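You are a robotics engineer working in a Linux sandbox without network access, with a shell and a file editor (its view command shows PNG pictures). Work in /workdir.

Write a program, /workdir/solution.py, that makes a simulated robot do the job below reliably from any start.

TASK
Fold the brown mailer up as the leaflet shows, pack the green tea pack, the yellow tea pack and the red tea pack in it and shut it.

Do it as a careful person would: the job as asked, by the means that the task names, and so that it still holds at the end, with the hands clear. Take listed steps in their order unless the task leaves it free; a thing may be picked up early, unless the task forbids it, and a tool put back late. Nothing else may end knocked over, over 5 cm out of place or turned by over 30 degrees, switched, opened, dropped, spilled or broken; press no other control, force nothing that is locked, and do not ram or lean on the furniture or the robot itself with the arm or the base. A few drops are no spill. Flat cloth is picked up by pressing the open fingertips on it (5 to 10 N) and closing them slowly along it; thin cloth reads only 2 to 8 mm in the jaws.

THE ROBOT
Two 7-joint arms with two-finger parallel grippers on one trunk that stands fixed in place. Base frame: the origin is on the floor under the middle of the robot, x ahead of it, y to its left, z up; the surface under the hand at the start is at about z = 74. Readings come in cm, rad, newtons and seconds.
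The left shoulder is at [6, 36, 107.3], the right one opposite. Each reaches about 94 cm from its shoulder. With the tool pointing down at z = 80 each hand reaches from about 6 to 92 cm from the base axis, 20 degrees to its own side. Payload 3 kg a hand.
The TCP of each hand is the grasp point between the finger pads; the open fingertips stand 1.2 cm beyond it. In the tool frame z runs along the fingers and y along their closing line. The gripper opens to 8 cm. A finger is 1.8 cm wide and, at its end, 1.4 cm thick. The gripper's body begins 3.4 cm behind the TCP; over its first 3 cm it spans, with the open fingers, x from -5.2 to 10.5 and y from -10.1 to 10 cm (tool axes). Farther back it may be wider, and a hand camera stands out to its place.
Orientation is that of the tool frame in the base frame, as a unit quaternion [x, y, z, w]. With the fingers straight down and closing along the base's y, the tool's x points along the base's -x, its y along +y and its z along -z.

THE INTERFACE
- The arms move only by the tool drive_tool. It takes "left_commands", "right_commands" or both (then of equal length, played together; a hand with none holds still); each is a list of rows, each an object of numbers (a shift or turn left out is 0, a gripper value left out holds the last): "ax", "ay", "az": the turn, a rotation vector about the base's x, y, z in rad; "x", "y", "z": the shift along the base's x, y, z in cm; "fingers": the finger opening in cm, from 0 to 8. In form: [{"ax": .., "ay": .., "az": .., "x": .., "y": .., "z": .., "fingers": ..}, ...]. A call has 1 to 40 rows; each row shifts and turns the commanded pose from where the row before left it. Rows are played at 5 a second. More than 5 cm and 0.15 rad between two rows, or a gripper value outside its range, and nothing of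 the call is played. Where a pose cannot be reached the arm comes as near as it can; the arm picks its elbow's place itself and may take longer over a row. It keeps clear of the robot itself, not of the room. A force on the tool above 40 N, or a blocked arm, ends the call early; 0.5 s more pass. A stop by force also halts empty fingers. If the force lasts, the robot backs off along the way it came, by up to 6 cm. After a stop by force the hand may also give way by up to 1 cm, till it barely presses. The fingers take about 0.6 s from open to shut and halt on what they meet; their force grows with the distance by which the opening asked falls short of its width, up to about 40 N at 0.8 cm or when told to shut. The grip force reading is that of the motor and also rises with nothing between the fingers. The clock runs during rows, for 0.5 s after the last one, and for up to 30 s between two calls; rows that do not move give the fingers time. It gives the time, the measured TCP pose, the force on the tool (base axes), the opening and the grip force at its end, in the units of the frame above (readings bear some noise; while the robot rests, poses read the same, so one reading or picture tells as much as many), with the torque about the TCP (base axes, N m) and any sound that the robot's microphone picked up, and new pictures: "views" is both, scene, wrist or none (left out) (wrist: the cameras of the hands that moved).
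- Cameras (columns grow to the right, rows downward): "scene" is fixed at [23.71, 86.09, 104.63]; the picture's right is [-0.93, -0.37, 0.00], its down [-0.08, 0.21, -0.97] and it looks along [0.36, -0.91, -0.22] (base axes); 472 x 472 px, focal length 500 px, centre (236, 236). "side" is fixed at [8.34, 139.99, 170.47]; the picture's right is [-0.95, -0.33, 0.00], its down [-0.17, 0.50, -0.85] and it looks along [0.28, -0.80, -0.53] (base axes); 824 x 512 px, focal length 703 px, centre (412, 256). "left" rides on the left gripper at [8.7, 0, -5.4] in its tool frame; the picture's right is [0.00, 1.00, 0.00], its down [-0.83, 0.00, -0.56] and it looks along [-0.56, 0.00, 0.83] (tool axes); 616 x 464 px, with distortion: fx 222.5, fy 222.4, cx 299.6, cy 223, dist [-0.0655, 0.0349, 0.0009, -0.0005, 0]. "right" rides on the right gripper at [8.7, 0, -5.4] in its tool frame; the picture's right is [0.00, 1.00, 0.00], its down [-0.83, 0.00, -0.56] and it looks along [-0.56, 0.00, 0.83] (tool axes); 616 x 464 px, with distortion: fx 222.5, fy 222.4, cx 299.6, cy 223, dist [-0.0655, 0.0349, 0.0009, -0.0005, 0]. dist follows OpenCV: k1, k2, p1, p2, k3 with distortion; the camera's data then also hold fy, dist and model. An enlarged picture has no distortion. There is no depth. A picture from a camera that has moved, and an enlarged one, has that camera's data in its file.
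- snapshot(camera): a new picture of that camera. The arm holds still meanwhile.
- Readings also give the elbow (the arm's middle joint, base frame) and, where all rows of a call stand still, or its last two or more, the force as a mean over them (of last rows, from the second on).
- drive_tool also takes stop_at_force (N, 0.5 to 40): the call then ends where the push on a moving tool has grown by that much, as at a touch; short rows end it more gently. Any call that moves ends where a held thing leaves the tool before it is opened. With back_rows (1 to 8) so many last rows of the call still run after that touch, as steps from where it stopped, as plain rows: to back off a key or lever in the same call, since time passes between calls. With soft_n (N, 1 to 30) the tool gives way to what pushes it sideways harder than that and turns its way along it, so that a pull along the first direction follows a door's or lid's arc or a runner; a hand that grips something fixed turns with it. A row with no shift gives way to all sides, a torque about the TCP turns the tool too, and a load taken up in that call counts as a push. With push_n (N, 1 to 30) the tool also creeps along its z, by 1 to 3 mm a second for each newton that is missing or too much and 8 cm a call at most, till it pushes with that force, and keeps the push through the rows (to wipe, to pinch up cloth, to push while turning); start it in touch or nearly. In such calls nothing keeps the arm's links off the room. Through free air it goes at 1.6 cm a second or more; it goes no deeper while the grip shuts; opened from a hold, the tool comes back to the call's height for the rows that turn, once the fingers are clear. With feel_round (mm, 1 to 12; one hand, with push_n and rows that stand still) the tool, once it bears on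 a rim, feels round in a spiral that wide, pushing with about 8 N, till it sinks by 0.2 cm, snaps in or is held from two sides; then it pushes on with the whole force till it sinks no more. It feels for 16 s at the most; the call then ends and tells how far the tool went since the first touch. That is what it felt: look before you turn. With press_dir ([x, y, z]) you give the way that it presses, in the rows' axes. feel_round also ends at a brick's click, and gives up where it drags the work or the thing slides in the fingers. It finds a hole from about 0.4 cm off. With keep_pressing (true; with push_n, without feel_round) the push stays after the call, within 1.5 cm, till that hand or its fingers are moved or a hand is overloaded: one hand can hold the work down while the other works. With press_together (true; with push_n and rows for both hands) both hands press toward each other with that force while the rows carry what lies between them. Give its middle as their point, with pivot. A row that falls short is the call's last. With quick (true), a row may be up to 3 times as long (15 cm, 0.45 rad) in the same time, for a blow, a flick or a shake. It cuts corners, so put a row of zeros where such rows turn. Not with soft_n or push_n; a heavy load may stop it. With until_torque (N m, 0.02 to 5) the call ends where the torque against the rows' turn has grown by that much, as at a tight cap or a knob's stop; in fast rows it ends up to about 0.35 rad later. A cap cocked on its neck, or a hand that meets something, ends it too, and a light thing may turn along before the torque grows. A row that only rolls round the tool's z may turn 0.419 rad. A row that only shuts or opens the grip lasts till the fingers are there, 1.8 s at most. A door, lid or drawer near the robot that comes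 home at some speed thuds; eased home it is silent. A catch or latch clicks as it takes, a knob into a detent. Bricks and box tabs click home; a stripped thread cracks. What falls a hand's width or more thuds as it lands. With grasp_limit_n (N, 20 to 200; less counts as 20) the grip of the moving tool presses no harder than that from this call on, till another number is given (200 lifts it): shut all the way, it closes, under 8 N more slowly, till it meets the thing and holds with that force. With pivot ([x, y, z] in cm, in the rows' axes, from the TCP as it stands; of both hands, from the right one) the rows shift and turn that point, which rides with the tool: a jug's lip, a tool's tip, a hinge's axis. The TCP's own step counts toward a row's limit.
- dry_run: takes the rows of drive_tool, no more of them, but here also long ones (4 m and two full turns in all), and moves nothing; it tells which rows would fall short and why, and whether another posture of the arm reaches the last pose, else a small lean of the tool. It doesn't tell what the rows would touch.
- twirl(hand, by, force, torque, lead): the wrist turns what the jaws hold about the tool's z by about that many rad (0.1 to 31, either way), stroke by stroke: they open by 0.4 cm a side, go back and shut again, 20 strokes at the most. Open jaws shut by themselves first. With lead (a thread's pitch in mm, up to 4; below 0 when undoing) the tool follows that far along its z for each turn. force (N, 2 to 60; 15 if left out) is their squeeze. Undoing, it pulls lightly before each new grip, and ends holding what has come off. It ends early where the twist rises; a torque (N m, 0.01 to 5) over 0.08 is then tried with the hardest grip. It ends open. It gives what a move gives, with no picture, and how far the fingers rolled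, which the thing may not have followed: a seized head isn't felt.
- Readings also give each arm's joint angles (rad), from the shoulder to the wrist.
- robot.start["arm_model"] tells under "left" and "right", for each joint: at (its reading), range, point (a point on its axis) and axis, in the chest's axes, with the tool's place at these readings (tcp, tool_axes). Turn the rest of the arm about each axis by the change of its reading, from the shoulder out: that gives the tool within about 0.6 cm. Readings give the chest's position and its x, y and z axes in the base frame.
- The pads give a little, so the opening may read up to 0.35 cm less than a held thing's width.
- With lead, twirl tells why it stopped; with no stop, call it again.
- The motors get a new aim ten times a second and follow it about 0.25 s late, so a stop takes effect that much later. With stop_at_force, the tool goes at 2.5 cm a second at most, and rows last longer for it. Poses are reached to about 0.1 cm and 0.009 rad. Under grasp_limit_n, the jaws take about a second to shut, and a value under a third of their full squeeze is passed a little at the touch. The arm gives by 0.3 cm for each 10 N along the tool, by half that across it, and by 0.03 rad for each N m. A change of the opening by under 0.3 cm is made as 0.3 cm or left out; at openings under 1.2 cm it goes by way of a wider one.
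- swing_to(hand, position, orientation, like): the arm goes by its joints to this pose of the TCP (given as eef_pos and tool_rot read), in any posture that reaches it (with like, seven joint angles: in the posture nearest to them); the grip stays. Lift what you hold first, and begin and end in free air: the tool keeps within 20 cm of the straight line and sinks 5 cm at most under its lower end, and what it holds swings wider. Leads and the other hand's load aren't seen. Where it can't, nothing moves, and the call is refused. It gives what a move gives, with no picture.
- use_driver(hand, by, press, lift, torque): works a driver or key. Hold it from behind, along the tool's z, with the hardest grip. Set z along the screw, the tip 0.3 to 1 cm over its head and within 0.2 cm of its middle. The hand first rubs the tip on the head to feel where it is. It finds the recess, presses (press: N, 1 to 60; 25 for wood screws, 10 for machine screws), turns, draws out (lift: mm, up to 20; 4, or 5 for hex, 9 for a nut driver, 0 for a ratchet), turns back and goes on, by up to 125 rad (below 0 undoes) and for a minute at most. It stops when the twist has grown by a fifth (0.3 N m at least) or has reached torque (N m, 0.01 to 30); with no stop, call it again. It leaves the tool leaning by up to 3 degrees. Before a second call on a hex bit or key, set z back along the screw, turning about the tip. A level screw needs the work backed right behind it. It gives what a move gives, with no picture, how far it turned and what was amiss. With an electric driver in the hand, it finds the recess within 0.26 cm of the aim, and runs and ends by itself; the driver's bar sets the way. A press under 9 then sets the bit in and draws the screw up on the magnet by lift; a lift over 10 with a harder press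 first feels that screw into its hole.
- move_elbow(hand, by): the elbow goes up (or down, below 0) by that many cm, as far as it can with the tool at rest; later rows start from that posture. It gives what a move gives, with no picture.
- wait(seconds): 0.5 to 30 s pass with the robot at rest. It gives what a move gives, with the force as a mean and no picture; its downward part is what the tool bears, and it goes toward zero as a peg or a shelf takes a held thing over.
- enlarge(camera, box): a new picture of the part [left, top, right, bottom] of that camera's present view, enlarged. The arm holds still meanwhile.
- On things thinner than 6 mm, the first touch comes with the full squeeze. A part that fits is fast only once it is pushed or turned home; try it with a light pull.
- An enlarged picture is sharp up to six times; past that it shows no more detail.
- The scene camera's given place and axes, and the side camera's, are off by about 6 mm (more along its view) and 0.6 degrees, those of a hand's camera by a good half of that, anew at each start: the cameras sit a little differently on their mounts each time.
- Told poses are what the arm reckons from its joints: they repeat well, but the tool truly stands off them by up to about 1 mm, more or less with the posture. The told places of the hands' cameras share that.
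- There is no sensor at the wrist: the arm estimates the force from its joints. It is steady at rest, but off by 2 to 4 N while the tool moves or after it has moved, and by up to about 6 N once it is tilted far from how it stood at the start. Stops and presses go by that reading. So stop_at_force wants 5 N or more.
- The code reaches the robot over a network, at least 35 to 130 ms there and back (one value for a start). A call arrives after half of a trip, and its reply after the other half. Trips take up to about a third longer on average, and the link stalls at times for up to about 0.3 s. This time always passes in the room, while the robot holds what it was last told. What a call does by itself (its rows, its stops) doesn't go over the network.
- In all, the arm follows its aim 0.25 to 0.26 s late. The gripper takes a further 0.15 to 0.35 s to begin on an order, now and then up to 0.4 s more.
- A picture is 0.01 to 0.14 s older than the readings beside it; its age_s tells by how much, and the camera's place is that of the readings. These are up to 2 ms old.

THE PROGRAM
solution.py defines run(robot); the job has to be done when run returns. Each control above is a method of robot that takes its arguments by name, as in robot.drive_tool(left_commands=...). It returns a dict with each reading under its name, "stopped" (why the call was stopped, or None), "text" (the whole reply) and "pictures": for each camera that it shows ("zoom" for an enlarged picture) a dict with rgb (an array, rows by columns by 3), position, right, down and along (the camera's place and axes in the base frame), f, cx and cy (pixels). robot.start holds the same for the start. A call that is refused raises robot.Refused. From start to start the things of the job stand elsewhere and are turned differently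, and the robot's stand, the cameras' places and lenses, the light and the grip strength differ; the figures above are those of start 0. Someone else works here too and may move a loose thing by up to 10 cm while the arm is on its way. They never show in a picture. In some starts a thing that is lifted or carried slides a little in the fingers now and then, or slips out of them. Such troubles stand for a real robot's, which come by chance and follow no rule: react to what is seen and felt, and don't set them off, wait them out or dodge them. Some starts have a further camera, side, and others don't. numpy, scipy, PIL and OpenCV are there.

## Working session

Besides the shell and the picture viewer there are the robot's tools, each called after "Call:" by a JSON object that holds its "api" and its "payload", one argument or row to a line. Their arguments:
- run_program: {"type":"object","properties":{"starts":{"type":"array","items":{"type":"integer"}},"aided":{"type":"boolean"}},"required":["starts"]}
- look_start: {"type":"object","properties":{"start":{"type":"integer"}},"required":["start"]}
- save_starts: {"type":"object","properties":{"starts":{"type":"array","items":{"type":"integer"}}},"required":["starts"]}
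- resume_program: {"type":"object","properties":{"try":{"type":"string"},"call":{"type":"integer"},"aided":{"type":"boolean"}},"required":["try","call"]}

Start 0 reads:
t: 0.0
left_eef_pos: [48.99, 17.03, 100.92]
left_tool_rot: [0.001, 1.0, 0.0, 0.0]
left_wrist_force: [0.0, 0.0, 0.0]
left_torque: [0.0, 0.0, 0.0]
left_opening: 8.0
left_finger_force: 0.1
left_joint angles: [0.307, -0.154, 0.108, 2.416, 0.021, 0.878, 0.398]
left_elbow: [8.92, 34.19, 139.82]
right_eef_pos: [54.51, -31.45, 99.53]
right_tool_rot: [0.0, 1.0, 0.0, 0.0]
right_wrist_force: [0.0, 0.0, 0.0]
right_torque: [0.0, 0.0, 0.0]
right_opening: 8.0
right_finger_force: 0.1
right_joint angles: [0.04, -0.08, 0.052, 2.374, 0.005, 0.848, 0.089]
right_elbow: [11.7, -35.3, 139.5]
chest position: [-0.01, 0.0, 107.29]
chest axes: [[1.0, 0.0, 0.0], [0.0, 1.0, 0.0], [0.0, 0.0, 1.0]]
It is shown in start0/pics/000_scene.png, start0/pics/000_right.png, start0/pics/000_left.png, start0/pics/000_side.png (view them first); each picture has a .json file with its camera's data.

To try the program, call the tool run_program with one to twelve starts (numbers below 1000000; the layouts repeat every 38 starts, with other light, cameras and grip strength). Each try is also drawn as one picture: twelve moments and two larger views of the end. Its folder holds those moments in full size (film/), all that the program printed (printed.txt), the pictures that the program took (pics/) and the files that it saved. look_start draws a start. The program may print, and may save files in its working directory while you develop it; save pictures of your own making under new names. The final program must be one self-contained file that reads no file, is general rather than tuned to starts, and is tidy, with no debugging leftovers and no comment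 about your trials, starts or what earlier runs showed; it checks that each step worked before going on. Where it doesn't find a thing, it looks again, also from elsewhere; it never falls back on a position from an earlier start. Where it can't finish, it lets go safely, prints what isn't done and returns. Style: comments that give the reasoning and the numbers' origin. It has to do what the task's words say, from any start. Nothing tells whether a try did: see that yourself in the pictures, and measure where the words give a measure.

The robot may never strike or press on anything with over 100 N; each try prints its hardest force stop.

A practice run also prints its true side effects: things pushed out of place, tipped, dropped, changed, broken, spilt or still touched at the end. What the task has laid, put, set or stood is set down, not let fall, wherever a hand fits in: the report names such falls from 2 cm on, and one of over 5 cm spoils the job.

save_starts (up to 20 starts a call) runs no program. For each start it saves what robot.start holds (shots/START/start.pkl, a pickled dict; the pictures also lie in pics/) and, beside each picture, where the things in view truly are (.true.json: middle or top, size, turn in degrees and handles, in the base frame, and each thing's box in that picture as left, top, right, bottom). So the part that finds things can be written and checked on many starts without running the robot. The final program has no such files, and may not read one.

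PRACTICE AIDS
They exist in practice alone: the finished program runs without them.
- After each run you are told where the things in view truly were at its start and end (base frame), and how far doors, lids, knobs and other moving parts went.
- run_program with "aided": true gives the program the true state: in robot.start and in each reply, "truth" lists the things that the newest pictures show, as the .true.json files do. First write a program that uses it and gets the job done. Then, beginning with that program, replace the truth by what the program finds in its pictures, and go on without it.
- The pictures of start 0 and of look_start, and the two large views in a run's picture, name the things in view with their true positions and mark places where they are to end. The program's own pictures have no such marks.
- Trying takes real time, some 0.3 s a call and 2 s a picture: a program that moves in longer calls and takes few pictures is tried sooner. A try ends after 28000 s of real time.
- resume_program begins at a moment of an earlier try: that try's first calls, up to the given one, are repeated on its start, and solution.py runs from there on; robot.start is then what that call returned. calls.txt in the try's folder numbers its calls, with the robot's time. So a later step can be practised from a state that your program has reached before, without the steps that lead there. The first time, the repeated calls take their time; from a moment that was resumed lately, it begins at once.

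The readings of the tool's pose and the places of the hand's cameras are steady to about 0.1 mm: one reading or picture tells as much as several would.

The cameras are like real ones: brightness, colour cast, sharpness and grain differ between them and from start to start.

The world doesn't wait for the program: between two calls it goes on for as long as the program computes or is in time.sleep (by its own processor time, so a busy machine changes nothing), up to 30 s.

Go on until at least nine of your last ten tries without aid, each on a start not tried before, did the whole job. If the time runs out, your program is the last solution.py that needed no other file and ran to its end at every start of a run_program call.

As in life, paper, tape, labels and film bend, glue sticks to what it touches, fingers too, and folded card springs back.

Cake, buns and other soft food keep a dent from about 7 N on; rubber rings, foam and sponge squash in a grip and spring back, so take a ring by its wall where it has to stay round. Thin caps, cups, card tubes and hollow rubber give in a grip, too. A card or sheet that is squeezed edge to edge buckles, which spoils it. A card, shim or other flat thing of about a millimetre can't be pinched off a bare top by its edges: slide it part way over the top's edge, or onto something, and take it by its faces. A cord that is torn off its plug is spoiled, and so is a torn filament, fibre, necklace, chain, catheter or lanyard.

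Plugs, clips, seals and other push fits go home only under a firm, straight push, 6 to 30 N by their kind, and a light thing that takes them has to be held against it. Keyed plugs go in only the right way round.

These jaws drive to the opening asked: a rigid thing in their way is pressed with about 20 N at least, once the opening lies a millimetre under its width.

```bash
cd /workdir; ls -laR . | head -50; cat start0/pics/*.json; nproc; free -g; python3 --version; pip list 2>/dev/null
```

```text
.:
total 16
drwxr-xr-x  4 agent agent 4096 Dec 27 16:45 .
drwxr-xr-x 22 root  root  4096 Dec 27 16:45 ..
drwxr-xr-x  2 agent agent 4096 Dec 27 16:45 pics
drwxr-xr-x  3 agent agent 4096 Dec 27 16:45 start0

./pics:
total 8
drwxr-xr-x 2 agent agent 4096 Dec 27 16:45 .
drwxr-xr-x 4 agent agent 4096 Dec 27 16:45 ..

./start0:
total 12
drwxr-xr-x 3 agent agent 4096 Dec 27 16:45 .
drwxr-xr-x 4 agent agent 4096 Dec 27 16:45 ..
drwxr-xr-x 2 agent agent 4096 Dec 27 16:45 pics

./start0/pics:
total 1628
drwxr-xr-x 2 agent agent   4096 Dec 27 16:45 .
drwxr-xr-x 3 agent agent   4096 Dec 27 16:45 ..
-rw-r--r-- 1 agent agent    273 Jan  1  1970 000_left.json
-rw-r--r-- 1 agent agent 343262 Jan  1  1970 000_left.png
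-rw-r--r-- 1 agent agent    274 Jan  1  1970 000_right.json
-rw-r--r-- 1 agent agent 303806 Jan  1  1970 000_right.png
-rw-r--r-- 1 agent agent    197 Jan  1  1970 000_scene.json
-rw-r--r-- 1 agent agent 355911 Jan  1  1970 000_scene.png
-rw-r--r-- 1 agent agent    197 Jan  1  1970 000_side.json
-rw-r--r-- 1 agent agent 634801 Jan  1  1970 000_side.png
{"position": [40.4, 16.96, 106.43], "right": [0.0022, 1.0, -0.0002], "down": [0.8276, -0.0017, 0.5614], "along": [0.5614, -0.0015, -0.8276], "f": 222.5, "cx": 299.6, "cy": 223.0, "fy": 222.4, "dist": [-0.0655, 0.0349, 0.0009, -0.0005, 0], "model": "radial", "age_s": 0.087}{"position": [45.81, -31.4, 104.82], "right": [0.0005, 1.0, -0.0004], "down": [0.8278, -0.0002, 0.5611], "along": [0.5611, -0.0006, -0.8278], "f": 222.5, "cx": 299.6, "cy": 223.0, "fy": 222.4, "dist": [-0.0655, 0.0349, 0.0009, -0.0005, 0], "model": "radial", "age_s": 0.077}{"position": [23.71, 86.09, 104.63], "right": [-0.9303, -0.3668, 0.0], "down": [-0.0819, 0.2076, -0.9748], "along": [0.3575, -0.9068, -0.2232], "f": 500.2, "cx": 236.0, "cy": 236.0, "age_s": 0.077}{"position": [8.34, 139.99, 170.47], "right": [-0.9454, -0.3258, 0.0], "down": [-0.1719, 0.4989, -0.8494], "along": [0.2767, -0.8031, -0.5277], "f": 703.4, "cx": 412.0, "cy": 256.0, "age_s": 0.069}2
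               total        used        free      shared  buff/cache   available
Mem:               3           0           3           0           0           3
Swap:              0           0           0
Python 3.13.15
```

View /workdir/start0/pics/000_scene.png

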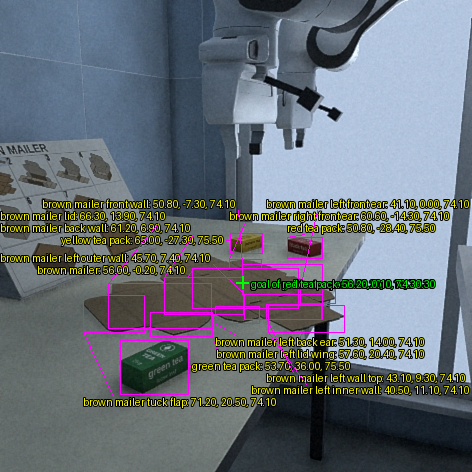

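View /workdir/start0/pics/000_side.png

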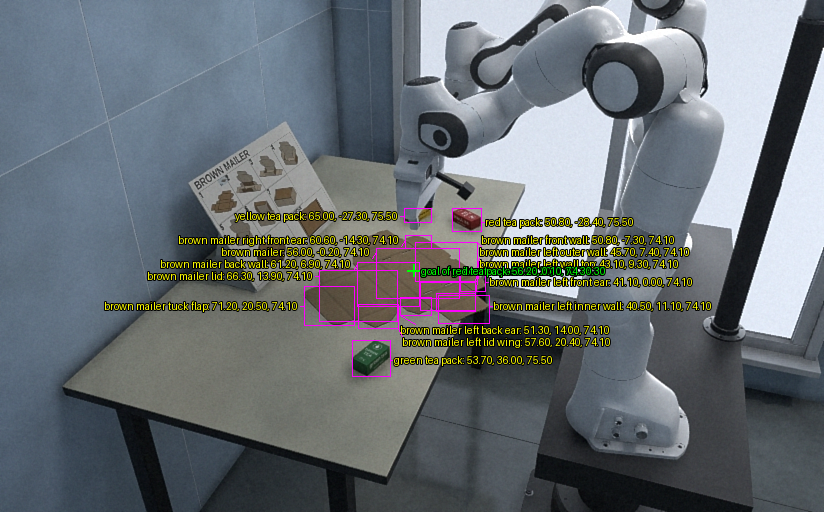

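View /workdir/start0/pics/000_left.png

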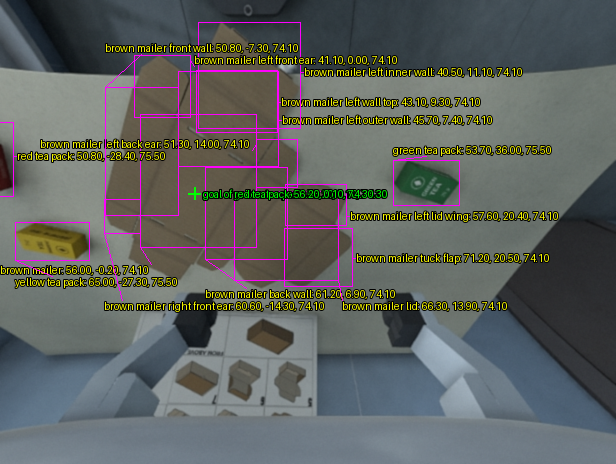

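View /workdir/start0/pics/000_right.png

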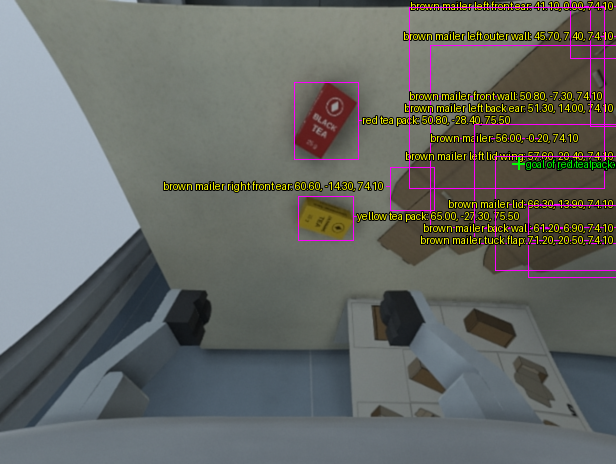

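Call:
{"api": "save_starts", "payload": {
  "starts": [0,1,2,3,4,5,6,7,8,9,10,11,12,13,14,15,16,17,18,19]
}}

```text
shots/0: start.pkl, pics/000_scene.true.json, pics/000_right.true.json, pics/000_left.true.json, pics/000_side.true.json
shots/1: start.pkl, pics/000_scene.true.json, pics/000_right.true.json, pics/000_left.true.json, pics/000_side.true.json
shots/2: start.pkl, pics/000_scene.true.json, pics/000_right.true.json, pics/000_left.true.json, pics/000_side.true.json
shots/3: start.pkl, pics/000_scene.true.json, pics/000_right.true.json, pics/000_left.true.json, pics/000_side.true.json
shots/4: start.pkl, pics/000_scene.true.json, pics/000_right.true.json, pics/000_left.true.json, pics/000_side.true.json
shots/5: start.pkl, pics/000_scene.true.json, pics/000_right.true.json, pics/000_left.true.json, pics/000_side.true.json
shots/6: start.pkl, pics/000_scene.true.json, pics/000_right.true.json, pics/000_left.true.json, pics/000_side.true.json
shots/7: start.pkl, pics/000_scene.true.json, pics/000_right.true.json, pics/000_left.true.json, pics/000_side.true.json
shots/8: start.pkl, pics/000_scene.true.json, pics/000_right.true.json, pics/000_left.true.json, pics/000_side.true.json
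shots/9: start.pkl, pics/000_scene.true.json, pics/000_right.true.json, pics/000_left.true.json, pics/000_side.true.json
shots/10: start.pkl, pics/000_scene.true.json, pics/000_right.true.json, pics/000_left.true.json, pics/000_side.true.json
shots/11: start.pkl, pics/000_scene.true.json, pics/000_right.true.json, pics/000_left.true.json, pics/000_side.true.json
shots/12: start.pkl, pics/000_scene.true.json, pics/000_right.true.json, pics/000_left.true.json, pics/000_side.true.json
shots/13: start.pkl, pics/000_scene.true.json, pics/000_right.true.json, pics/000_left.true.json, pics/000_side.true.json
shots/14: start.pkl, pics/000_scene.true.json, pics/000_right.true.json, pics/000_left.true.json, pics/000_side.true.json
shots/15: start.pkl, pics/000_scene.true.json, pics/000_right.true.json, pics/000_left.true.json, pics/000_side.true.json
shots/16: start.pkl, pics/000_scene.true.json, pics/000_right.true.json, pics/000_left.true.json, pics/000_side.true.json
shots/17: start.pkl, pics/000_scene.true.json, pics/000_right.true.json, pics/000_left.true.json, pics/000_side.true.json
shots/18: start.pkl, pics/000_scene.true.json, pics/000_right.true.json, pics/000_left.true.json, pics/000_side.true.json
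shots/19: start.pkl, pics/000_scene.true.json, pics/000_right.true.json, pics/000_left.true.json, pics/000_side.true.json
```

```bash
cd /workdir; python3 -c "
import numpy, scipy, PIL, cv2
print(numpy.__version__, scipy.__version__, PIL.__version__, cv2.__version__)
try:
    import mujoco; print('mujoco')
except Exception as e: print(e)
try:
    import matplotlib; print('mpl')
except Exception as e: print(e)
"; which gcc g++ cc
```

```text
2.3.5 1.16.1 12.3.0 4.12.0
mujoco
No module named 'matplotlib'which: no gcc in (/usr/local/sbin:/usr/local/bin:/usr/sbin:/usr/bin:/sbin:/bin)
which: no g++ in (/usr/local/sbin:/usr/local/bin:/usr/sbin:/usr/bin:/sbin:/bin)
which: no cc in (/usr/local/sbin:/usr/local/bin:/usr/sbin:/usr/bin:/sbin:/bin)
```

Call:
{"api": "save_starts", "payload": {
  "starts": [20,21,22,23,24,25,26,27,28,29,30,31,32,33,34,35,36,37]
}}

```text
shots/20: start.pkl, pics/000_scene.true.json, pics/000_right.true.json, pics/000_left.true.json, pics/000_side.true.json
shots/21: start.pkl, pics/000_scene.true.json, pics/000_right.true.json, pics/000_left.true.json, pics/000_side.true.json
shots/22: start.pkl, pics/000_scene.true.json, pics/000_right.true.json, pics/000_left.true.json, pics/000_side.true.json
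shots/23: start.pkl, pics/000_scene.true.json, pics/000_right.true.json, pics/000_left.true.json, pics/000_side.true.json
shots/24: start.pkl, pics/000_scene.true.json, pics/000_right.true.json, pics/000_left.true.json, pics/000_side.true.json
shots/25: start.pkl, pics/000_scene.true.json, pics/000_right.true.json, pics/000_left.true.json, pics/000_side.true.json
shots/26: start.pkl, pics/000_scene.true.json, pics/000_right.true.json, pics/000_left.true.json, pics/000_side.true.json
shots/27: start.pkl, pics/000_scene.true.json, pics/000_right.true.json, pics/000_left.true.json, pics/000_side.true.json
shots/28: start.pkl, pics/000_scene.true.json, pics/000_right.true.json, pics/000_left.true.json, pics/000_side.true.json
shots/29: start.pkl, pics/000_scene.true.json, pics/000_right.true.json, pics/000_left.true.json, pics/000_side.true.json
shots/30: start.pkl, pics/000_scene.true.json, pics/000_right.true.json, pics/000_left.true.json, pics/000_side.true.json
shots/31: start.pkl, pics/000_scene.true.json, pics/000_right.true.json, pics/000_left.true.json, pics/000_side.true.json
shots/32: start.pkl, pics/000_scene.true.json, pics/000_right.true.json, pics/000_left.true.json, pics/000_side.true.json
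shots/33: start.pkl, pics/000_scene.true.json, pics/000_right.true.json, pics/000_left.true.json, pics/000_side.true.json
shots/34: start.pkl, pics/000_scene.true.json, pics/000_right.true.json, pics/000_left.true.json, pics/000_side.true.json
shots/35: start.pkl, pics/000_scene.true.json, pics/000_right.true.json, pics/000_left.true.json, pics/000_side.true.json
shots/36: start.pkl, pics/000_scene.true.json, pics/000_right.true.json, pics/000_left.true.json, pics/000_side.true.json
shots/37: start.pkl, pics/000_scene.true.json, pics/000_right.true.json, pics/000_left.true.json, pics/000_side.true.json
```

```bash
cd /workdir; ls shots/0/pics; python3 -c "
import json,pickle
for c in ['left','side','right','scene']:
    d=json.load(open(f'shots/0/pics/000_{c}.true.json'))
    print(c)
    for t in (d if isinstance(d,list) else d.items()): print(t)
s=pickle.load(open('shots/0/start.pkl','rb'))
for k,v in s.items():
    if k!='pictures': print(k,v)
print(s['pictures'].keys(), s['pictures']['left'].keys())
"
```

```text
000_left.json
000_left.png
000_left.true.json
000_right.json
000_right.png
000_right.true.json
000_scene.json
000_scene.png
000_scene.true.json
000_side.json
000_side.png
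000_side.true.json
left
('time_s', 0.0)
('things', [{'name': 'brown mailer', 'centre': [56.0, -0.2, 74.1], 'size': [19.6, 11.8, 0.3], 'yaw': -36.0, 'tilt': 0, 'foot_top_z': [74.0, 74.3], 'box': [140, 114, 256, 247]}, {'name': 'green tea pack', 'centre': [53.7, 36.0, 75.5], 'size': [4.0, 7.6, 3.0], 'yaw': 163.0, 'tilt': 0, 'foot_top_z': [74.0, 77.0], 'box': [393, 160, 459, 205]}, {'name': 'brown mailer inside', 'top': [56.2, 0.1, 74.3], 'size': [15.2, 9.1], 'yaw': -36.0}, {'name': 'yellow tea pack', 'centre': [65.0, -27.3, 75.5], 'size': [4.0, 7.6, 3.0], 'yaw': -21.0, 'tilt': 0, 'foot_top_z': [74.0, 77.0], 'box': [15, 222, 89, 260]}, {'name': 'red tea pack', 'centre': [50.8, -28.4, 75.5], 'size': [4.0, 7.6, 3.0], 'yaw': 60.0, 'tilt': 0, 'foot_top_z': [74.0, 77.0], 'box': [-90, 122, 13, 196]}, {'name': 'brown mailer left back ear', 'centre': [51.3, 14.0, 74.1], 'handles': [[49.4, 14.9, 74.1]], 'moves': 'turns', 'axis': [0.59, 0.81, 0.0], 'pivot': [53.6, 12.6, 74.1], 'now': 0.0, 'shut_open': [90.0, 0.0], 'box': [256, 139, 297, 187]}, {'name': 'brown mailer left lid wing', 'centre': [57.6, 20.4, 74.1], 'handles': [[56.8, 22.5, 74.1]], 'moves': 'turns', 'axis': [0.59, 0.81, 0.0], 'pivot': [59.2, 18.9, 74.1], 'now': 0.0, 'shut_open': [90.0, 0.0], 'box': [285, 184, 346, 225]}, {'name': 'brown mailer left wall top', 'centre': [43.1, 9.3, 74.1], 'moves': 'turns', 'axis': [0.59, 0.81, 0.0], 'pivot': [43.4, 9.1, 74.1], 'now': 0.0, 'shut_open': [90.0, 0.0], 'box': [196, 70, 277, 132]}, {'name': 'brown mailer left outer wall', 'centre': [45.7, 7.4, 74.1], 'moves': 'turns', 'axis': [0.59, 0.81, 0.0], 'pivot': [48.0, 5.6, 74.1], 'now': -0.0, 'shut_open': [90.0, 0.0], 'box': [178, 71, 278, 166]}, {'name': 'brown mailer left inner wall', 'centre': [40.5, 11.1, 74.1], 'handles': [[38.8, 12.4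, 74.1]], 'moves': 'turns', 'axis': [0.59, 0.81, 0.0], 'pivot': [42.8, 9.5, 74.1], 'now': 0.0, 'shut_open': [90.0, 0.0], 'box': [198, 22, 300, 128]}, {'name': 'brown mailer back wall', 'centre': [61.2, 6.9, 74.1], 'moves': 'turns', 'axis': [0.81, -0.59, 0.0], 'pivot': [59.5, 4.6, 74.1], 'now': -0.0, 'shut_open': [90.0, 0.0], 'box': [205, 167, 287, 259]}, {'name': 'brown mailer right front ear', 'centre': [60.6, -14.3, 74.1], 'handles': [[62.5, -15.3, 74.1]], 'moves': 'turns', 'axis': [-0.59, -0.81, 0.0], 'pivot': [58.4, -13.0, 74.1], 'now': -0.0, 'shut_open': [90.0, 0.0], 'box': [104, 199, 140, 233]}, {'name': 'brown mailer lid', 'centre': [66.3, 13.9, 74.1], 'moves': 'turns', 'axis': [0.81, -0.59, 0.0], 'pivot': [62.9, 9.2, 74.1], 'now': -0.0, 'shut_open': [90.0, 0.0], 'box': [234, 191, 338, 280]}, {'name': 'brown mailer left front ear', 'centre': [41.1, 0.0, 74.1], 'handles': [[39.6, 1.5, 74.1]], 'moves': 'turns', 'axis': [0.59, 0.81, 0.0], 'pivot': [43.1, -1.7, 74.1], 'now': -0.0, 'shut_open': [90.0, 0.0], 'box': [134, 55, 190, 117]}, {'name': 'brown mailer tuck flap', 'centre': [71.2, 20.5, 74.1], 'handles': [[72.2, 22.0, 74.1]], 'moves': 'turns', 'axis': [0.81, -0.59, 0.0], 'pivot': [69.7, 18.5, 74.1], 'now': -0.0, 'shut_open': [90.0, 0.0], 'box': [284, 228, 352, 286]}, {'name': 'brown mailer front wall', 'centre': [50.8, -7.3, 74.1], 'moves': 'turns', 'axis': [-0.81, 0.59, 0.0], 'pivot': [52.5, -4.9, 74.1], 'now': 0.0, 'shut_open': [90.0, 0.0], 'box': [105, 87, 178, 215]}])
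side
('time_s', 0.0)
('things', [{'name': 'brown mailer', 'centre': [56.0, -0.2, 74.1], 'size': [19.6, 11.8, 0.3], 'yaw': -36.0, 'tilt': 0, 'foot_top_z': [74.0, 74.3], 'box': [376, 248, 459, 298]}, {'name': 'green tea pack', 'centre': [53.7, 36.0, 75.5], 'size': [4.0, 7.6, 3.0], 'yaw': 163.0, 'tilt': 0, 'foot_top_z': [74.0, 77.0], 'box': [352, 340, 390, 376]}, {'name': 'brown mailer inside', 'top': [56.2, 0.1, 74.3], 'size': [15.2, 9.1], 'yaw': -36.0}, {'name': 'yellow tea pack', 'centre': [65.0, -27.3, 75.5], 'size': [4.0, 7.6, 3.0], 'yaw': -21.0, 'tilt': 0, 'foot_top_z': [74.0, 77.0], 'box': [404, 208, 431, 222]}, {'name': 'red tea pack', 'centre': [50.8, -28.4, 75.5], 'size': [4.0, 7.6, 3.0], 'yaw': 60.0, 'tilt': 0, 'foot_top_z': [74.0, 77.0], 'box': [452, 208, 481, 231]}, {'name': 'brown mailer left back ear', 'centre': [51.3, 14.0, 74.1], 'handles': [[49.4, 14.9, 74.1]], 'moves': 'turns', 'axis': [0.59, 0.81, 0.0], 'pivot': [53.6, 12.6, 74.1], 'now': 0.0, 'shut_open': [90.0, 0.0], 'box': [400, 297, 431, 315]}, {'name': 'brown mailer left lid wing', 'centre': [57.6, 20.4, 74.1], 'handles': [[56.8, 22.5, 74.1]], 'moves': 'turns', 'axis': [0.59, 0.81, 0.0], 'pivot': [59.2, 18.9, 74.1], 'now': 0.0, 'shut_open': [90.0, 0.0], 'box': [358, 304, 398, 328]}, {'name': 'brown mailer left wall top', 'centre': [43.1, 9.3, 74.1], 'moves': 'turns', 'axis': [0.59, 0.81, 0.0], 'pivot': [43.4, 9.1, 74.1], 'now': 0.0, 'shut_open': [90.0, 0.0], 'box': [436, 293, 475, 311]}, {'name': 'brown mailer left outer wall', 'centre': [45.7, 7.4, 74.1], 'moves': 'turns', 'axis': [0.59, 0.81, 0.0], 'pivot': [48.0, 5.6, 74.1], 'now': -0.0, 'shut_open': [90.0, 0.0], 'box': [420, 282, 475, 310]}, {'name': 'brown mailer left inner wall', 'centre': [40.5, 11.1, 74.1], 'handles': [[38.8, 12.4, 74.1]], 'moves':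 'turns', 'axis': [0.59, 0.81, 0.0], 'pivot': [42.8, 9.5, 74.1], 'now': 0.0, 'shut_open': [90.0, 0.0], 'box': [438, 295, 489, 323]}, {'name': 'brown mailer back wall', 'centre': [61.2, 6.9, 74.1], 'moves': 'turns', 'axis': [0.81, -0.59, 0.0], 'pivot': [59.5, 4.6, 74.1], 'now': -0.0, 'shut_open': [90.0, 0.0], 'box': [357, 262, 419, 306]}, {'name': 'brown mailer right front ear', 'centre': [60.6, -14.3, 74.1], 'handles': [[62.5, -15.3, 74.1]], 'moves': 'turns', 'axis': [-0.59, -0.81, 0.0], 'pivot': [58.4, -13.0, 74.1], 'now': -0.0, 'shut_open': [90.0, 0.0], 'box': [405, 235, 431, 248]}, {'name': 'brown mailer lid', 'centre': [66.3, 13.9, 74.1], 'moves': 'turns', 'axis': [0.81, -0.59, 0.0], 'pivot': [62.9, 9.2, 74.1], 'now': -0.0, 'shut_open': [90.0, 0.0], 'box': [319, 270, 397, 321]}, {'name': 'brown mailer left front ear', 'centre': [41.1, 0.0, 74.1], 'handles': [[39.6, 1.5, 74.1]], 'moves': 'turns', 'axis': [0.59, 0.81, 0.0], 'pivot': [43.1, -1.7, 74.1], 'now': -0.0, 'shut_open': [90.0, 0.0], 'box': [460, 274, 485, 291]}, {'name': 'brown mailer tuck flap', 'centre': [71.2, 20.5, 74.1], 'handles': [[72.2, 22.0, 74.1]], 'moves': 'turns', 'axis': [0.81, -0.59, 0.0], 'pivot': [69.7, 18.5, 74.1], 'now': -0.0, 'shut_open': [90.0, 0.0], 'box': [304, 286, 354, 325]}, {'name': 'brown mailer front wall', 'centre': [50.8, -7.3, 74.1], 'moves': 'turns', 'axis': [-0.81, 0.59, 0.0], 'pivot': [52.5, -4.9, 74.1], 'now': 0.0, 'shut_open': [90.0, 0.0], 'box': [415, 242, 477, 281]}])
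right
('time_s', 0.0)
('things', [{'name': 'brown mailer', 'centre': [56.0, -0.2, 74.1], 'size': [19.6, 11.8, 0.3], 'yaw': -36.0, 'tilt': 0, 'foot_top_z': [74.0, 74.3], 'box': [430, 45, 649, 227]}, {'name': 'green tea pack', 'centre': [53.7, 36.0, 75.5], 'size': [4.0, 7.6, 3.0], 'yaw': 163.0, 'tilt': 0, 'foot_top_z': [74.0, 77.0]}, {'name': 'brown mailer inside', 'top': [56.2, 0.1, 74.3], 'size': [15.2, 9.1], 'yaw': -36.0}, {'name': 'yellow tea pack', 'centre': [65.0, -27.3, 75.5], 'size': [4.0, 7.6, 3.0], 'yaw': -21.0, 'tilt': 0, 'foot_top_z': [74.0, 77.0], 'box': [298, 196, 353, 240]}, {'name': 'red tea pack', 'centre': [50.8, -28.4, 75.5], 'size': [4.0, 7.6, 3.0], 'yaw': 60.0, 'tilt': 0, 'foot_top_z': [74.0, 77.0], 'box': [294, 82, 358, 159]}, {'name': 'brown mailer left back ear', 'centre': [51.3, 14.0, 74.1], 'handles': [[49.4, 14.9, 74.1]], 'moves': 'turns', 'axis': [0.59, 0.81, 0.0], 'pivot': [53.6, 12.6, 74.1], 'now': 0.0, 'shut_open': [90.0, 0.0], 'box': [631, 95, 692, 153]}, {'name': 'brown mailer left lid wing', 'centre': [57.6, 20.4, 74.1], 'handles': [[56.8, 22.5, 74.1]], 'moves': 'turns', 'axis': [0.59, 0.81, 0.0], 'pivot': [59.2, 18.9, 74.1], 'now': 0.0, 'shut_open': [90.0, 0.0], 'box': [636, 146, 684, 201]}, {'name': 'brown mailer left wall top', 'centre': [43.1, 9.3, 74.1], 'moves': 'turns', 'axis': [0.59, 0.81, 0.0], 'pivot': [43.4, 9.1, 74.1], 'now': 0.0, 'shut_open': [90.0, 0.0]}, {'name': 'brown mailer left outer wall', 'centre': [45.7, 7.4, 74.1], 'moves': 'turns', 'axis': [0.59, 0.81, 0.0], 'pivot': [48.0, 5.6, 74.1], 'now': -0.0, 'shut_open': [90.0, 0.0], 'box': [590, -48, 734, 126]}, {'name': 'brown mailer left inner wall', 'centre': [40.5, 11.1, 74.1], 'handles': [[38.8, 12.4, 74.1]], 'moves': 'turns', 'axis': [0.59, 0.81, 0.0], 'pivot': [42.8,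 9.5, 74.1], 'now': 0.0, 'shut_open': [90.0, 0.0]}, {'name': 'brown mailer back wall', 'centre': [61.2, 6.9, 74.1], 'moves': 'turns', 'axis': [0.81, -0.59, 0.0], 'pivot': [59.5, 4.6, 74.1], 'now': -0.0, 'shut_open': [90.0, 0.0], 'box': [474, 124, 652, 243]}, {'name': 'brown mailer right front ear', 'centre': [60.6, -14.3, 74.1], 'handles': [[62.5, -15.3, 74.1]], 'moves': 'turns', 'axis': [-0.59, -0.81, 0.0], 'pivot': [58.4, -13.0, 74.1], 'now': -0.0, 'shut_open': [90.0, 0.0], 'box': [390, 167, 434, 210]}, {'name': 'brown mailer lid', 'centre': [66.3, 13.9, 74.1], 'moves': 'turns', 'axis': [0.81, -0.59, 0.0], 'pivot': [62.9, 9.2, 74.1], 'now': -0.0, 'shut_open': [90.0, 0.0], 'box': [495, 156, 672, 270]}, {'name': 'brown mailer left front ear', 'centre': [41.1, 0.0, 74.1], 'handles': [[39.6, 1.5, 74.1]], 'moves': 'turns', 'axis': [0.59, 0.81, 0.0], 'pivot': [43.1, -1.7, 74.1], 'now': -0.0, 'shut_open': [90.0, 0.0], 'box': [570, -92, 740, 58]}, {'name': 'brown mailer tuck flap', 'centre': [71.2, 20.5, 74.1], 'handles': [[72.2, 22.0, 74.1]], 'moves': 'turns', 'axis': [0.81, -0.59, 0.0], 'pivot': [69.7, 18.5, 74.1], 'now': -0.0, 'shut_open': [90.0, 0.0], 'box': [528, 205, 674, 277]}, {'name': 'brown mailer front wall', 'centre': [50.8, -7.3, 74.1], 'moves': 'turns', 'axis': [-0.81, 0.59, 0.0], 'pivot': [52.5, -4.9, 74.1], 'now': 0.0, 'shut_open': [90.0, 0.0], 'box': [409, 7, 604, 188]}])
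scene
('time_s', 0.0)
('things', [{'name': 'brown mailer', 'centre': [56.0, -0.2, 74.1], 'size': [19.6, 11.8, 0.3], 'yaw': -36.0, 'tilt': 0, 'foot_top_z': [74.0, 74.3], 'box': [192, 268, 298, 308]}, {'name': 'green tea pack', 'centre': [53.7, 36.0, 75.5], 'size': [4.0, 7.6, 3.0], 'yaw': 163.0, 'tilt': 0, 'foot_top_z': [74.0, 77.0], 'box': [120, 340, 188, 394]}, {'name': 'brown mailer inside', 'top': [56.2, 0.1, 74.3], 'size': [15.2, 9.1], 'yaw': -36.0}, {'name': 'yellow tea pack', 'centre': [65.0, -27.3, 75.5], 'size': [4.0, 7.6, 3.0], 'yaw': -21.0, 'tilt': 0, 'foot_top_z': [74.0, 77.0], 'box': [230, 233, 262, 253]}, {'name': 'red tea pack', 'centre': [50.8, -28.4, 75.5], 'size': [4.0, 7.6, 3.0], 'yaw': 60.0, 'tilt': 0, 'foot_top_z': [74.0, 77.0], 'box': [287, 237, 322, 258]}, {'name': 'brown mailer left back ear', 'centre': [51.3, 14.0, 74.1], 'handles': [[49.4, 14.9, 74.1]], 'moves': 'turns', 'axis': [0.59, 0.81, 0.0], 'pivot': [53.6, 12.6, 74.1], 'now': 0.0, 'shut_open': [90.0, 0.0], 'box': [215, 306, 259, 323]}, {'name': 'brown mailer left lid wing', 'centre': [57.6, 20.4, 74.1], 'handles': [[56.8, 22.5, 74.1]], 'moves': 'turns', 'axis': [0.59, 0.81, 0.0], 'pivot': [59.2, 18.9, 74.1], 'now': 0.0, 'shut_open': [90.0, 0.0], 'box': [150, 312, 212, 336]}, {'name': 'brown mailer left wall top', 'centre': [43.1, 9.3, 74.1], 'moves': 'turns', 'axis': [0.59, 0.81, 0.0], 'pivot': [43.4, 9.1, 74.1], 'now': 0.0, 'shut_open': [90.0, 0.0], 'box': [266, 304, 321, 319]}, {'name': 'brown mailer left outer wall', 'centre': [45.7, 7.4, 74.1], 'moves': 'turns', 'axis': [0.59, 0.81, 0.0], 'pivot': [48.0, 5.6, 74.1], 'now': -0.0, 'shut_open': [90.0, 0.0], 'box': [244, 294, 322, 319]}, {'name': 'brown mailer left inner wall', 'centre': [40.5, 11.1, 74.1], 'handles': [[38.8, 12.4, 74.1]],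 'moves': 'turns', 'axis': [0.59, 0.81, 0.0], 'pivot': [42.8, 9.5, 74.1], 'now': 0.0, 'shut_open': [90.0, 0.0], 'box': [268, 305, 344, 332]}, {'name': 'brown mailer back wall', 'centre': [61.2, 6.9, 74.1], 'moves': 'turns', 'axis': [0.81, -0.59, 0.0], 'pivot': [59.5, 4.6, 74.1], 'now': -0.0, 'shut_open': [90.0, 0.0], 'box': [164, 277, 243, 314]}, {'name': 'brown mailer right front ear', 'centre': [60.6, -14.3, 74.1], 'handles': [[62.5, -15.3, 74.1]], 'moves': 'turns', 'axis': [-0.59, -0.81, 0.0], 'pivot': [58.4, -13.0, 74.1], 'now': -0.0, 'shut_open': [90.0, 0.0], 'box': [229, 259, 261, 268]}, {'name': 'brown mailer lid', 'centre': [66.3, 13.9, 74.1], 'moves': 'turns', 'axis': [0.81, -0.59, 0.0], 'pivot': [62.9, 9.2, 74.1], 'now': -0.0, 'shut_open': [90.0, 0.0], 'box': [108, 283, 211, 328]}, {'name': 'brown mailer left front ear', 'centre': [41.1, 0.0, 74.1], 'handles': [[39.6, 1.5, 74.1]], 'moves': 'turns', 'axis': [0.59, 0.81, 0.0], 'pivot': [43.1, -1.7, 74.1], 'now': -0.0, 'shut_open': [90.0, 0.0], 'box': [300, 288, 335, 303]}, {'name': 'brown mailer tuck flap', 'centre': [71.2, 20.5, 74.1], 'handles': [[72.2, 22.0, 74.1]], 'moves': 'turns', 'axis': [0.81, -0.59, 0.0], 'pivot': [69.7, 18.5, 74.1], 'now': -0.0, 'shut_open': [90.0, 0.0], 'box': [83, 295, 144, 332]}, {'name': 'brown mailer front wall', 'centre': [50.8, -7.3, 74.1], 'moves': 'turns', 'axis': [-0.81, 0.59, 0.0], 'pivot': [52.5, -4.9, 74.1], 'now': 0.0, 'shut_open': [90.0, 0.0], 'box': [242, 264, 322, 294]}])
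stopped None
text t: 0.0
left_eef_pos: [48.99, 17.03, 100.92]
left_tool_rot: [0.001, 1.0, 0.0, 0.0]
left_wrist_force: [0.0, 0.0, 0.0]
left_torque: [0.0, 0.0, 0.0]
left_opening: 8.0
left_finger_force: 0.1
left_joint angles: [0.307, -0.154, 0.108, 2.416, 0.021, 0.878, 0.398]
left_elbow: [8.92, 34.19, 139.82]
right_eef_pos: [54.51, -31.45, 99.53]
right_tool_rot: [0.0, 1.0, 0.0, 0.0]
right_wrist_force: [0.0, 0.0, 0.0]
right_torque: [0.0, 0.0, 0.0]
right_opening: 8.0
right_finger_force: 0.1
right_joint angles: [0.04, -0.08, 0.052, 2.374, 0.005, 0.848, 0.089]
right_elbow: [11.7, -35.3, 139.5]
chest position: [-0.01, 0.0, 107.29]
chest axes: [[1.0, 0.0, 0.0], [0.0, 1.0, 0.0], [0.0, 0.0, 1.0]]
t 0.0
left_eef_pos [48.99, 17.03, 100.92]
left_tool_rot [0.001, 1.0, 0.0, 0.0]
left_wrist_force [0.0, 0.0, 0.0]
left_torque [0.0, 0.0, 0.0]
left_opening 8.0
left_finger_force 0.1
left_joint angles [0.307, -0.154, 0.108, 2.416, 0.021, 0.878, 0.398]
left_elbow [8.92, 34.19, 139.82]
right_eef_pos [54.51, -31.45, 99.53]
right_tool_rot [0.0, 1.0, 0.0, 0.0]
right_wrist_force [0.0, 0.0, 0.0]
right_torque [0.0, 0.0, 0.0]
right_opening 8.0
right_finger_force 0.1
right_joint angles [0.04, -0.08, 0.052, 2.374, 0.005, 0.848, 0.089]
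right_elbow [11.7, -35.3, 139.5]
chest position [-0.01, 0.0, 107.29]
chest axes [[1.0, 0.0, 0.0], [0.0, 1.0, 0.0], [0.0, 0.0, 1.0]]
arm_model {'left': {'at': [0.30718, -0.15289, 0.10769, 2.41519, 0.02059, 0.87825, 0.39881], 'range': [[-2.86234, 2.86234], [-1.72788, 1.72788], [-2.86234, 2.86234], [0.10472, 3.03687], [-2.86234, 2.86234], [-0.57596, 3.12414], [-3.64774, 2.07694]], 'point': [[6.0, 36.0, 0.0], [6.0, 36.0, 0.0], [1.41, 37.46, 31.23], [8.87, 34.16, 32.48], [40.88, 20.44, 14.32], [40.88, 20.44, 14.32], [48.99, 17.01, 3.62]], 'axis': [[0.0, 0.0, -1.0], [0.3023, 0.9532, 0.0], [0.1452, -0.0461, -0.9883], [0.4017, 0.9156, 0.0164], [-0.7091, 0.2997, 0.6383], [0.3897, 0.9209, 0.0005], [-0.0005, -0.0003, 1.0]], 'slides': [False, False, False, False, False, False, False], 'tcp': [48.99, 17.02, -6.38], 'tool_axes': [[-1.0, 0.0015, -0.0005], [0.0015, 1.0, 0.0003], [0.0005, 0.0003, -1.0]]}, 'right': {'at': [0.04032, -0.08029, 0.05288, 2.374, 0.00559, 0.84806, 0.08936], 'range': [[-2.86234, 2.86234], [-1.72788, 1.72788], [-2.86234, 2.86234], [0.10472, 3.03687], [-2.86234, 2.86234], [-0.57596, 3.12414], [-3.64774, 2.07694]], 'point': [[6.0, -36.0, 0.0], [6.0, -36.0, 0.0], [3.47, -36.1, 31.5], [11.66, -35.33, 32.16], [45.77, -32.23, 12.94], [45.77, -32.23, 12.94], [54.53, -31.45, 2.23]], 'axis': [[0.0, 0.0, 1.0], [-0.0404, 0.9992, 0.0], [-0.0801, -0.0032, 0.9968], [-0.093, 0.9957, -0.0042], [0.7468, 0.0669, -0.6617], [-0.0893, 0.996, 0.0], [-0.0003, 0.0, -1.0]], 'slides': [False, False, False, False, False, False, False], 'tcp': [54.52, -31.45, -7.77], 'tool_axes': [[-1.0, -0.0001, 0.0003], [-0.0001, 1.0, 0.0], [-0.0003, 0.0, -1.0]]}}
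dict_keys(['scene', 'right', 'left', 'side']) dict_keys(['position', 'right', 'down', 'along', 'f', 'cx', 'cy', 'fy', 'dist', 'model', 'age_s', 'rgb'])
```

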